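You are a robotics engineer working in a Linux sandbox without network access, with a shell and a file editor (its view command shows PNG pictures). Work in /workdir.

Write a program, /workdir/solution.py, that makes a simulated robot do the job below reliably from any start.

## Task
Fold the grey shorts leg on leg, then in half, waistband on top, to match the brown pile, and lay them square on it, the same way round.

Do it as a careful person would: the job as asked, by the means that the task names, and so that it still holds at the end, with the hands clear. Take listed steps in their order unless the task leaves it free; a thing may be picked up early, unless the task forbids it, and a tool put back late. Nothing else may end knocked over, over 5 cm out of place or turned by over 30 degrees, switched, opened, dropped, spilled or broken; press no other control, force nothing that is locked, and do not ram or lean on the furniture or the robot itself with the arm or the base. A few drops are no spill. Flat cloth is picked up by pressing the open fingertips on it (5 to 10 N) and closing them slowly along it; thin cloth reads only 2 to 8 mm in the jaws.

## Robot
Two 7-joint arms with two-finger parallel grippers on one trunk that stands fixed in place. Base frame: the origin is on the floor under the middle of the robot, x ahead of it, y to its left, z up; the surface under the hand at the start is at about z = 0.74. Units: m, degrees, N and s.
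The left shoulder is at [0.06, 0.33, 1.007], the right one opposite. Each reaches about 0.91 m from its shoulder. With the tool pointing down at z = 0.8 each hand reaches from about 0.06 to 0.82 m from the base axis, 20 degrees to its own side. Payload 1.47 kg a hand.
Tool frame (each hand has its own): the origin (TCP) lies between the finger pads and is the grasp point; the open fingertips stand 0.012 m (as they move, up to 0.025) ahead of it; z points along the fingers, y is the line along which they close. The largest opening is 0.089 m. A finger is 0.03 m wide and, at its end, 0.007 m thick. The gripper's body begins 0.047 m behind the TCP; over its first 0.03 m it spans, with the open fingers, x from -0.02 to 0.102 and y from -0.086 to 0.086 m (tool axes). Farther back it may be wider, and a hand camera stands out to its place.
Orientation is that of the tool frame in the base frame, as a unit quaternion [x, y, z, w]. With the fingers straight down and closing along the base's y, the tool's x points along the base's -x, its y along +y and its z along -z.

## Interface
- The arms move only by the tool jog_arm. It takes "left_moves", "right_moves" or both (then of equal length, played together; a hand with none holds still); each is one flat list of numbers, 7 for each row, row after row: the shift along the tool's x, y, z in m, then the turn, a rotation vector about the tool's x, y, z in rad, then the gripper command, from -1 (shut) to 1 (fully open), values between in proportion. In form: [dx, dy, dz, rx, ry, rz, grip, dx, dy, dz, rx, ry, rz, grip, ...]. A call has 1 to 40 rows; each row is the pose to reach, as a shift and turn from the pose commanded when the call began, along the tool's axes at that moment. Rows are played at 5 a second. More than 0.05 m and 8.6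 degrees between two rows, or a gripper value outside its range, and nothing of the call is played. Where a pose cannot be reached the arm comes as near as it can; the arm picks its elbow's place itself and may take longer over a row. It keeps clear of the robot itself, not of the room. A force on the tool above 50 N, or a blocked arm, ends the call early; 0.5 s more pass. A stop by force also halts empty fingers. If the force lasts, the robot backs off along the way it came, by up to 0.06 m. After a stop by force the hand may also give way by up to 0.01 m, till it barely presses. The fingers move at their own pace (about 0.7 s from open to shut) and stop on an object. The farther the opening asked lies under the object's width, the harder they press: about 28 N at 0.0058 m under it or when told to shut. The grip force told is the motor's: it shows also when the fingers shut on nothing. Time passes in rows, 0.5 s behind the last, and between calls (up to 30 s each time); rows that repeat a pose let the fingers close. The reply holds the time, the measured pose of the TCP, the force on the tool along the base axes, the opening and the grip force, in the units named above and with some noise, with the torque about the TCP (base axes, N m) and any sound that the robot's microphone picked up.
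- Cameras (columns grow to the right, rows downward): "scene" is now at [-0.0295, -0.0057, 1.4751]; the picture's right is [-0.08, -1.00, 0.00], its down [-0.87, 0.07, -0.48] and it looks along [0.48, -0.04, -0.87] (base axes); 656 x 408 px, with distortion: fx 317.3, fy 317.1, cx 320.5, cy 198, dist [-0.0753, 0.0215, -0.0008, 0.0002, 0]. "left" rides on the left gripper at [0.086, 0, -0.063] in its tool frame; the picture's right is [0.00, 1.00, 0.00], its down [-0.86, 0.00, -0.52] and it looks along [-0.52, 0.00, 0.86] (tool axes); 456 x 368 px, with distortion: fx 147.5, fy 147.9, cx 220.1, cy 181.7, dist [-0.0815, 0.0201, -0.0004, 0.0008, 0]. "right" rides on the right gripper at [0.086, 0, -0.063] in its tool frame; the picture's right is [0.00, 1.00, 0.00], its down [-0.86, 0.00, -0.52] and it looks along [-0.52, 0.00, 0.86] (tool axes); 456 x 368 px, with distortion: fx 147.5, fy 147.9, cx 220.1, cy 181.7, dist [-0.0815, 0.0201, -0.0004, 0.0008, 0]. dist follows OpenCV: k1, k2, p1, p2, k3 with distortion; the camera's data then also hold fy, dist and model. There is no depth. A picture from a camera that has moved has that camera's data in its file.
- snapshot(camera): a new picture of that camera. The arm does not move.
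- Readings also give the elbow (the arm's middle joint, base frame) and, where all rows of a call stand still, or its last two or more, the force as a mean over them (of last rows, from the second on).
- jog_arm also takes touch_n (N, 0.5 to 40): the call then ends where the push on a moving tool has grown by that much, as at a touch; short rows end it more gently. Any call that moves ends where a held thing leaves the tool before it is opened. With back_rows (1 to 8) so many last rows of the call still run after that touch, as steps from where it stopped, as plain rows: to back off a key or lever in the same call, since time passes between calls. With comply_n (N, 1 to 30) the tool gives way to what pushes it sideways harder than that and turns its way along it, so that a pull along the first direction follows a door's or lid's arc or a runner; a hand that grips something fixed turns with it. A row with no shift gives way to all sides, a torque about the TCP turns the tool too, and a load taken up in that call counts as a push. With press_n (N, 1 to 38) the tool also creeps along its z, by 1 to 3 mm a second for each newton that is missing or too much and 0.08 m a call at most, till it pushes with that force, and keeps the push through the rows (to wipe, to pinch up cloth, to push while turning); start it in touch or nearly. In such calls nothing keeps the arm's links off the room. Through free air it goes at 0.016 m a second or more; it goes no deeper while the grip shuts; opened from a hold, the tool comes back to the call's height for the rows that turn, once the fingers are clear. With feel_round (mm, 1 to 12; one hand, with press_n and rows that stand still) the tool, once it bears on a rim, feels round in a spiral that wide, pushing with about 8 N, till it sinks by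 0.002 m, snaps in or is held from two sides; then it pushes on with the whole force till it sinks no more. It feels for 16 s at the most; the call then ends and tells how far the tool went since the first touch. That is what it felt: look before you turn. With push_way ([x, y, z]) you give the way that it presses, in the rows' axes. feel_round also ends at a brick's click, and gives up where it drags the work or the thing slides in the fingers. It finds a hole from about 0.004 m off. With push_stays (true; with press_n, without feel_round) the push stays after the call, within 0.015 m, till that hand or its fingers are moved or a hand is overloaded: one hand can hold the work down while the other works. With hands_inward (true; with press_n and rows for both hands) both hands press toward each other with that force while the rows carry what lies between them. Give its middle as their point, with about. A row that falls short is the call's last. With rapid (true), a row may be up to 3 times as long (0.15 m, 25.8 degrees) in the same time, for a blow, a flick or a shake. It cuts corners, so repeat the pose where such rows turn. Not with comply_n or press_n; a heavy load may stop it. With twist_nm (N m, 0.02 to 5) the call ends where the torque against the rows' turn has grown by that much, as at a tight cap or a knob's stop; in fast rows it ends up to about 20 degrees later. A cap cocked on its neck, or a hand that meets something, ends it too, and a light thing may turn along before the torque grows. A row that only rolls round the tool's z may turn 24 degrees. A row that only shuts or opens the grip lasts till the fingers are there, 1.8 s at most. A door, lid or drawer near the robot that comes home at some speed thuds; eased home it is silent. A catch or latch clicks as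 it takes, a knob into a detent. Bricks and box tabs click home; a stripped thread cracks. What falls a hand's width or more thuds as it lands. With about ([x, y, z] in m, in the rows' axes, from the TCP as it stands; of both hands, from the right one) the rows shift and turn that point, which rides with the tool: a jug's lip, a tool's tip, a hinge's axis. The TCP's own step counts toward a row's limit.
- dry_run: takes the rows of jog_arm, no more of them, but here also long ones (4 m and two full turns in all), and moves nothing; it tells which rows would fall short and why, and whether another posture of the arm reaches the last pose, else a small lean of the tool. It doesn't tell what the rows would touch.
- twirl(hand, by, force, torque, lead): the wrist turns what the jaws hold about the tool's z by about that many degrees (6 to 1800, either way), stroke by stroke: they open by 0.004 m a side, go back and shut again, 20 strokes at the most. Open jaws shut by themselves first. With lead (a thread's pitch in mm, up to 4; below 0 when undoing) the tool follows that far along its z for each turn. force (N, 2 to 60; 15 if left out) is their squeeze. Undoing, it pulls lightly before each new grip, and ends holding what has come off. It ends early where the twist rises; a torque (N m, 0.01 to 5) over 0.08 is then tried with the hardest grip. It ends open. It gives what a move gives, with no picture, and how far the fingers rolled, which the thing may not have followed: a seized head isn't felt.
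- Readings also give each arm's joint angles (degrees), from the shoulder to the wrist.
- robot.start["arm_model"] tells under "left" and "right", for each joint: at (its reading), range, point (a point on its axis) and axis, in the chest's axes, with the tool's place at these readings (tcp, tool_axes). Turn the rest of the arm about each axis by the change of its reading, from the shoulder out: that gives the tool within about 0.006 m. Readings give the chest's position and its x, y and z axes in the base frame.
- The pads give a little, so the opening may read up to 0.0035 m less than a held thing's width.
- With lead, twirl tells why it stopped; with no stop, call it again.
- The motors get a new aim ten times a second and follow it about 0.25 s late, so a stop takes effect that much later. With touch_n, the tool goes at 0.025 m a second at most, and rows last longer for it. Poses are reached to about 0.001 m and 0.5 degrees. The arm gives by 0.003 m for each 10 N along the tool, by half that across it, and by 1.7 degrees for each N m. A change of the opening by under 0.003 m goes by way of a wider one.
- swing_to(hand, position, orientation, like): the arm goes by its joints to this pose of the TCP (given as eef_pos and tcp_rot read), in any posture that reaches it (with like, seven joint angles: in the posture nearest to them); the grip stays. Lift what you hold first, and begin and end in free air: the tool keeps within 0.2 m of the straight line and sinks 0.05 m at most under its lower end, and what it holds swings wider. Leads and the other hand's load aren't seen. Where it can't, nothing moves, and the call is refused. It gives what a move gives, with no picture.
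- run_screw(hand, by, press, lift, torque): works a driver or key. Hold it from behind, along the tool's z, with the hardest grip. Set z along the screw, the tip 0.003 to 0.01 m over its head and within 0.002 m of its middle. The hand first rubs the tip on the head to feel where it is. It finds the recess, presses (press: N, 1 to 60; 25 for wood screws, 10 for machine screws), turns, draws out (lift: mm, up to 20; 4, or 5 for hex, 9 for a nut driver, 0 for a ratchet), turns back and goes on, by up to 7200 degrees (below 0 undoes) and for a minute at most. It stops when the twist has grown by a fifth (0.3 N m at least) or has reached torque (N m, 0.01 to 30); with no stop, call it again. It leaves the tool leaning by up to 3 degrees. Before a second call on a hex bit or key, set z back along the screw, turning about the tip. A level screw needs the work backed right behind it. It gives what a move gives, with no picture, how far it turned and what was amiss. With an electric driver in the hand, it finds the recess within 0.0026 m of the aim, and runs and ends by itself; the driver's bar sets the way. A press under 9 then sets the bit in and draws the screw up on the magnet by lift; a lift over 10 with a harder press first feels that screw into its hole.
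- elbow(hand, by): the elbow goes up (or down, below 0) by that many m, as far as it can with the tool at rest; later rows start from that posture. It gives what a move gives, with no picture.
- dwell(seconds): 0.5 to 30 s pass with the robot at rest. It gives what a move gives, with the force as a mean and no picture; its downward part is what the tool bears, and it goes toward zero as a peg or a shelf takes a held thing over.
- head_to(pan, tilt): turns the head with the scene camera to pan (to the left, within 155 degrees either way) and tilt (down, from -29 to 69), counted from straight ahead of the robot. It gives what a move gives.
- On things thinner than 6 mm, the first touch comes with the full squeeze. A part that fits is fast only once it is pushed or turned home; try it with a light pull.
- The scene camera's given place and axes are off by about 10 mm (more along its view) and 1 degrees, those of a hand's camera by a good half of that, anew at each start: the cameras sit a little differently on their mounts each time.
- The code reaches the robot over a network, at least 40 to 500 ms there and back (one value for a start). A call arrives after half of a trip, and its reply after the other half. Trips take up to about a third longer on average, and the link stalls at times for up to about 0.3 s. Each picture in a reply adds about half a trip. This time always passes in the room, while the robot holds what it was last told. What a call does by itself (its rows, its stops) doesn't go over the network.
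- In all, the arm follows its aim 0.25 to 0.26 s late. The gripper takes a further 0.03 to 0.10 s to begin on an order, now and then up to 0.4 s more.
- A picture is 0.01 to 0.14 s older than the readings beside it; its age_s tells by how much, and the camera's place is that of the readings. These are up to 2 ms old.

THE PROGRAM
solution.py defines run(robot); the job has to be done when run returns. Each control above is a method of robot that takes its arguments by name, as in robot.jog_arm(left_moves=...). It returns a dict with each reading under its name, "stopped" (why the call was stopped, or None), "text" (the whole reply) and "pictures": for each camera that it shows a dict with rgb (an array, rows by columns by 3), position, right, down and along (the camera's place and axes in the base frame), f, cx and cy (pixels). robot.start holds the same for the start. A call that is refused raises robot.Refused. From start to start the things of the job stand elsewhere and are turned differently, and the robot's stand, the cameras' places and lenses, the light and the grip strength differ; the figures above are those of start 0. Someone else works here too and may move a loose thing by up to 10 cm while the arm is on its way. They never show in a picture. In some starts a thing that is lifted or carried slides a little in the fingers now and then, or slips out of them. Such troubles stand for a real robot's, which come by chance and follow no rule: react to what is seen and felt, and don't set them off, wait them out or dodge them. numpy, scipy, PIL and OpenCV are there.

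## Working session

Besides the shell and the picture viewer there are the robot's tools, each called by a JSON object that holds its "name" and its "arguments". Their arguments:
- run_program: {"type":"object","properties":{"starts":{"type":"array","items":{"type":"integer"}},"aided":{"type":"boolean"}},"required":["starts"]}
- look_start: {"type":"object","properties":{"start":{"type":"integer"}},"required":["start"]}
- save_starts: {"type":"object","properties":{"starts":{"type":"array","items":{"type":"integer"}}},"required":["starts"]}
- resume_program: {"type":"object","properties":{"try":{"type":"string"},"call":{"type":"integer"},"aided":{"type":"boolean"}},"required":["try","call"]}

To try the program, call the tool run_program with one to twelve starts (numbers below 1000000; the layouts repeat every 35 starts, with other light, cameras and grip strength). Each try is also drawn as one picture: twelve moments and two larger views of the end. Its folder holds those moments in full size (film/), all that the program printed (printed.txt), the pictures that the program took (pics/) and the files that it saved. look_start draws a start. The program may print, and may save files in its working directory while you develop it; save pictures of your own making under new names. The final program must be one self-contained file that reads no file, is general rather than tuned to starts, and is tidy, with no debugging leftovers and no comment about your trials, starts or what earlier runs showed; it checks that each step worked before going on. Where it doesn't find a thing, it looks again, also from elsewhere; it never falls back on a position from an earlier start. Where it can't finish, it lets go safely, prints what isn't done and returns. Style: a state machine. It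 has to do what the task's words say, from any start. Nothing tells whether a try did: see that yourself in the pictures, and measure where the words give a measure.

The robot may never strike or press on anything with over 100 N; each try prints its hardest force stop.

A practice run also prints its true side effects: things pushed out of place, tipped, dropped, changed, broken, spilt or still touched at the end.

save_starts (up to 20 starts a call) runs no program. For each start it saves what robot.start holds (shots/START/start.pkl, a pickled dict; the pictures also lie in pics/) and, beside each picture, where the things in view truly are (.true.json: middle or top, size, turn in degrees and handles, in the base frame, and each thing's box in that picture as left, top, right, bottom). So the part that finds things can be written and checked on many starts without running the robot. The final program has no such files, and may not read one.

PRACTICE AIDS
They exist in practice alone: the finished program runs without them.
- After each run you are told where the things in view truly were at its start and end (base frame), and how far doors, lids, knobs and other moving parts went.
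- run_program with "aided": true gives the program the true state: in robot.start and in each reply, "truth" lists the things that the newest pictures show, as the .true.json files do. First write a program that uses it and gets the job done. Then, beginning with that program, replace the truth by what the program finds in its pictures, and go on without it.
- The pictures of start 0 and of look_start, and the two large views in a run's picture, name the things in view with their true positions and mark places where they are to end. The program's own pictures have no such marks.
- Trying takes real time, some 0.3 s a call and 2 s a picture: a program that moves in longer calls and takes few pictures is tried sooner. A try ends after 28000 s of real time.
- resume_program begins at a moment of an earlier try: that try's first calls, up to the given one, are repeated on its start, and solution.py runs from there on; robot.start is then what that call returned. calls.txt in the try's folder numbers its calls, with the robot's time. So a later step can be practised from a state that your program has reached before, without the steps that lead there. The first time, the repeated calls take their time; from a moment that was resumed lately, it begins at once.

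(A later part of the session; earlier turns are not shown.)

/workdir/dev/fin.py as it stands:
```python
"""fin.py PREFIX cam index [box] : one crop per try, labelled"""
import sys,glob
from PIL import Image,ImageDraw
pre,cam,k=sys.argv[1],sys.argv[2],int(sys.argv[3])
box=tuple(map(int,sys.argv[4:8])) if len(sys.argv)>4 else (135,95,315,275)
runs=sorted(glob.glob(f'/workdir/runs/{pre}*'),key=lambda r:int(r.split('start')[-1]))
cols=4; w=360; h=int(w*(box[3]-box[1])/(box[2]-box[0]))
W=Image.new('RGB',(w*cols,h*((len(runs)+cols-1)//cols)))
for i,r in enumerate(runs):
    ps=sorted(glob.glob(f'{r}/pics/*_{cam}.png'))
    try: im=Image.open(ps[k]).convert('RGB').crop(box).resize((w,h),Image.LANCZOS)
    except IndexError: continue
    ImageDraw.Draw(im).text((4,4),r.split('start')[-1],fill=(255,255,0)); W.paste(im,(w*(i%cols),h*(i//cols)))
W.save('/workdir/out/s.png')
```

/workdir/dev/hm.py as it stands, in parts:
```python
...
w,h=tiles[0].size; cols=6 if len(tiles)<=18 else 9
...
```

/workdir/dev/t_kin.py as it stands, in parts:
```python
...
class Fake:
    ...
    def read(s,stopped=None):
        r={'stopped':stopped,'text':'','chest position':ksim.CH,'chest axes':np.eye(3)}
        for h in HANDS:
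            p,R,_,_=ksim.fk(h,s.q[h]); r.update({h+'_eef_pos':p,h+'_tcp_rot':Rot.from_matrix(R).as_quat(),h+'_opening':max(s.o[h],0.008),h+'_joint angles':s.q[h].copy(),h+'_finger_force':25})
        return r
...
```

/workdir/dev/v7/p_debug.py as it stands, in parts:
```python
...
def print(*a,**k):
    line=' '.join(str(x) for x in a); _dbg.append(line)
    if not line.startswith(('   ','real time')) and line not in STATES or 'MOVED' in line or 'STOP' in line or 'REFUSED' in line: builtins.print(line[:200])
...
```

```bash
cd /workdir; md5sum solution.py dev/v7/solution.py; python3 dev/hm.py 044; cp out/s.png out/h.png; cd dev; python3 fin.py 044 right -1 130 30 330 200; cd ..; python3 - <<'E'
from PIL import Image
import glob,re
a=Image.open('out/s.png'); b=Image.open('out/h.png')
p=sorted(glob.glob('runs/039_start711/pics/*_right.png'))[-1]
W=Image.new('RGB',(1800,a.height+b.height)); W.paste(a,(0,0)); W.paste(b,(0,a.height))
W.paste(Image.open(p).convert('RGB').crop((130,30,330,200)).resize((360,306),Image.LANCZOS),(1440,a.height))
W.save('out/s.png')
v=[]
for r in sorted(glob.glob('runs/039*')+glob.glob('runs/04[014]*')):
    t=open(r+'/printed.txt').read(); m=re.search(r'(-?\d+) mm along, (-?\d+) mm across, turned by (-?\d+)',t)
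    v.append(((int(m[1])**2+int(m[2])**2)**.5,abs(int(m[3])),t.strip().endswith('Done.'),'trouble' in t,'moved' in t,r[-3:]))
print(len(v),'max offset',max(x[0] for x in v),'max turn',max(x[1] for x in v),'done',sum(x[2] for x in v),'trouble',[x[5] for x in v if x[3]],'moved',[x[5] for x in v if x[4]])
E
```

```text
837bbff6ec19f6d942cc81bd57723fa2  solution.py
837bbff6ec19f6d942cc81bd57723fa2  dev/v7/solution.py
(1392, 726)
48 max offset 10.04987562112089 max turn 4 done 48 trouble ['721'] moved []
```

View /workdir/out/s.png

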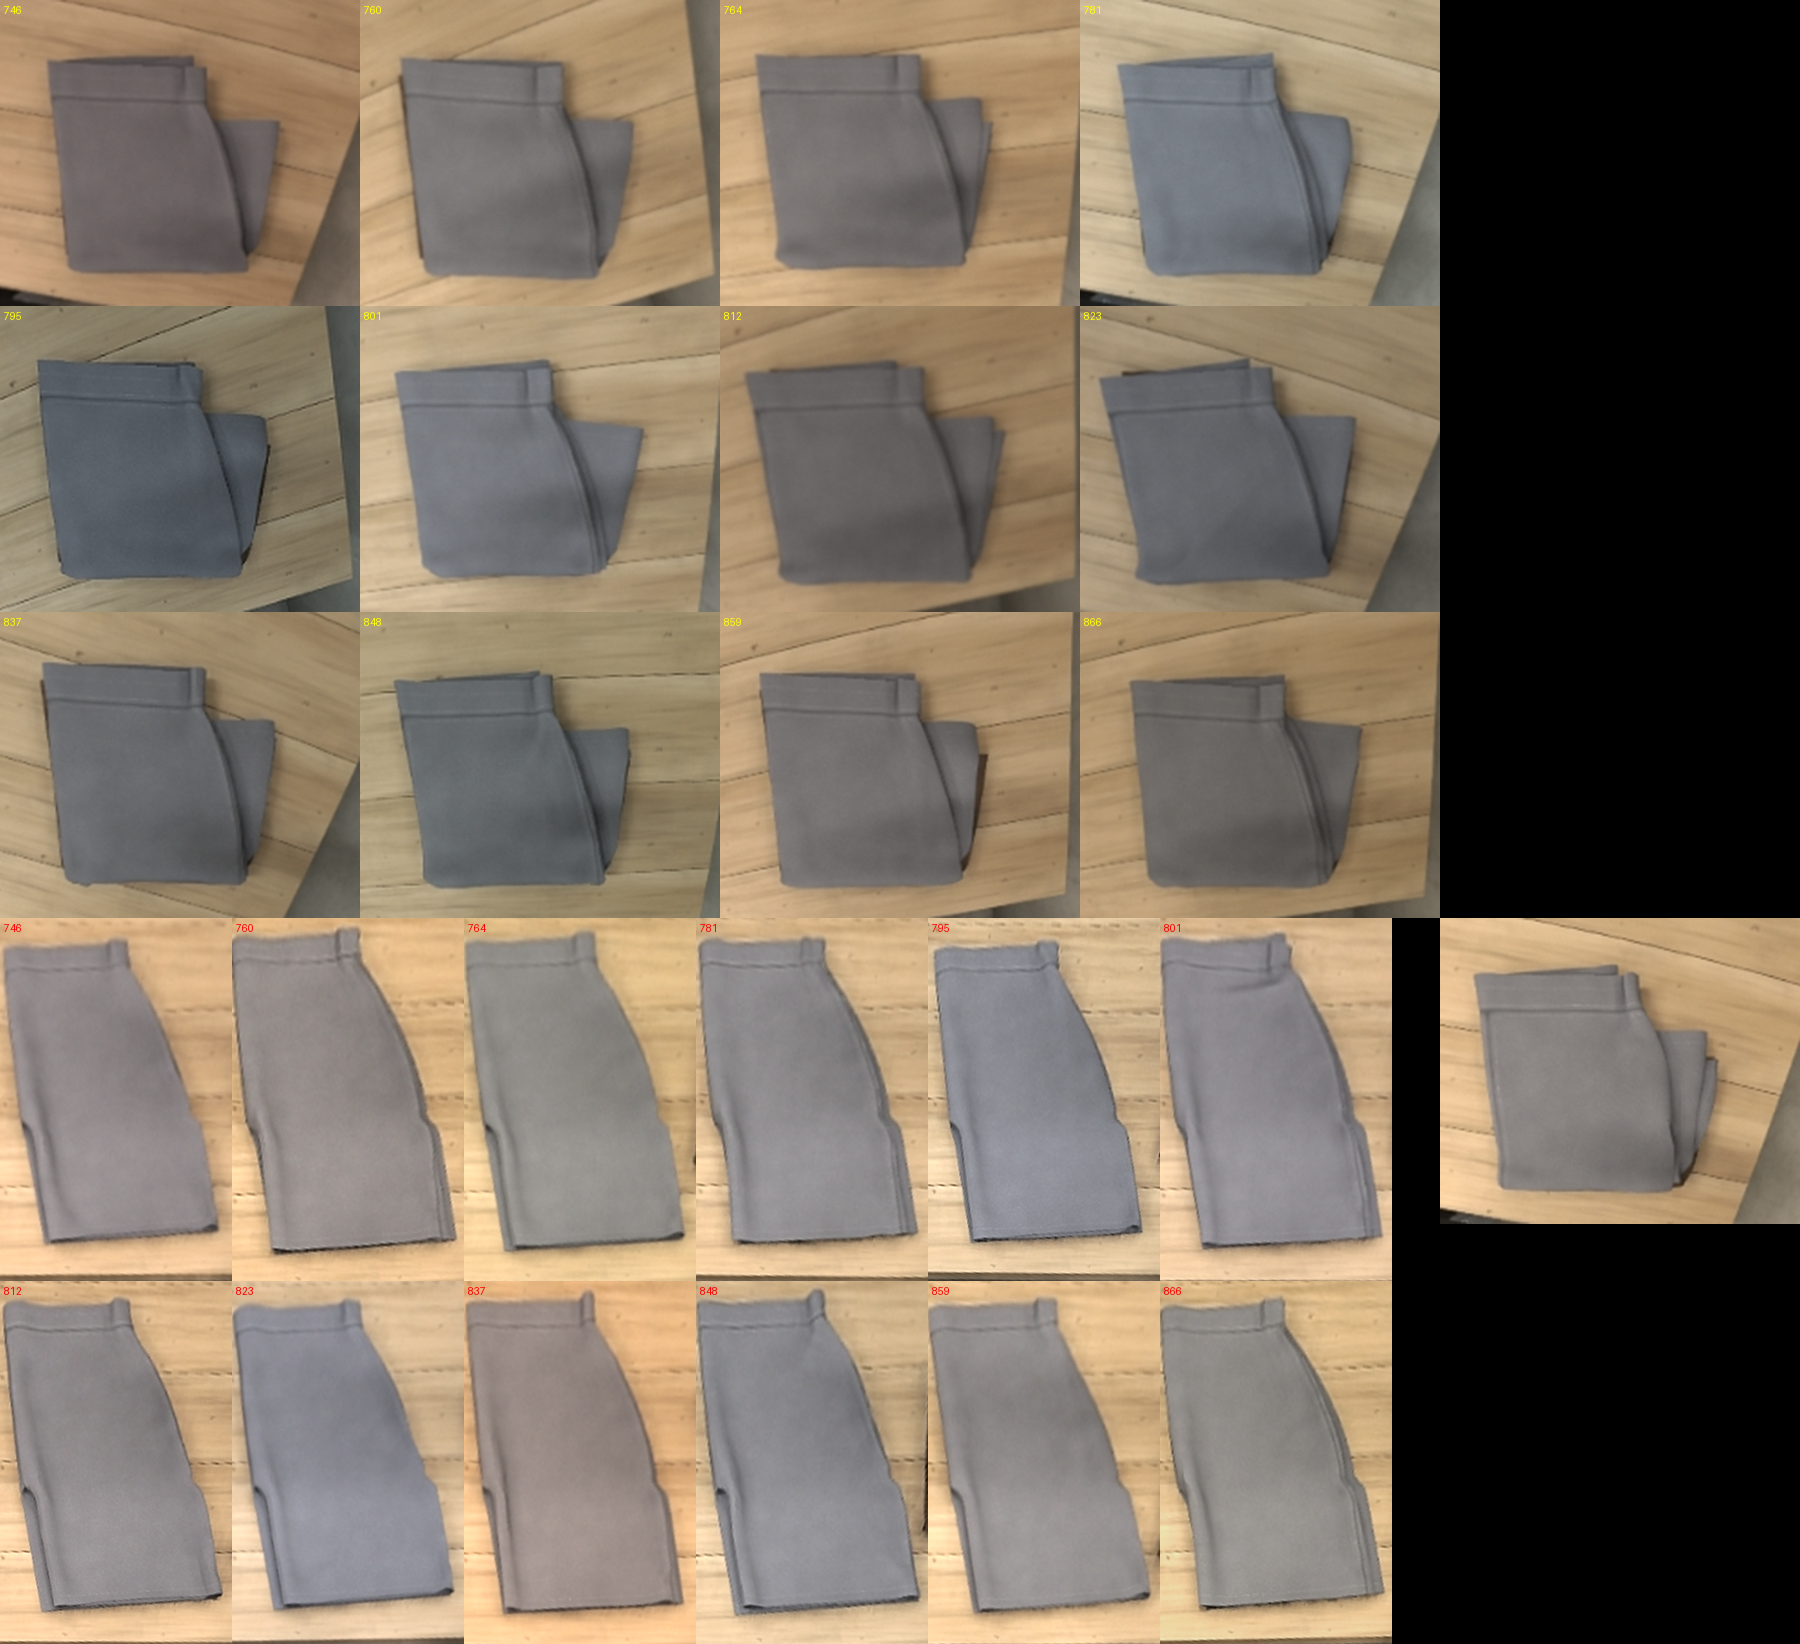

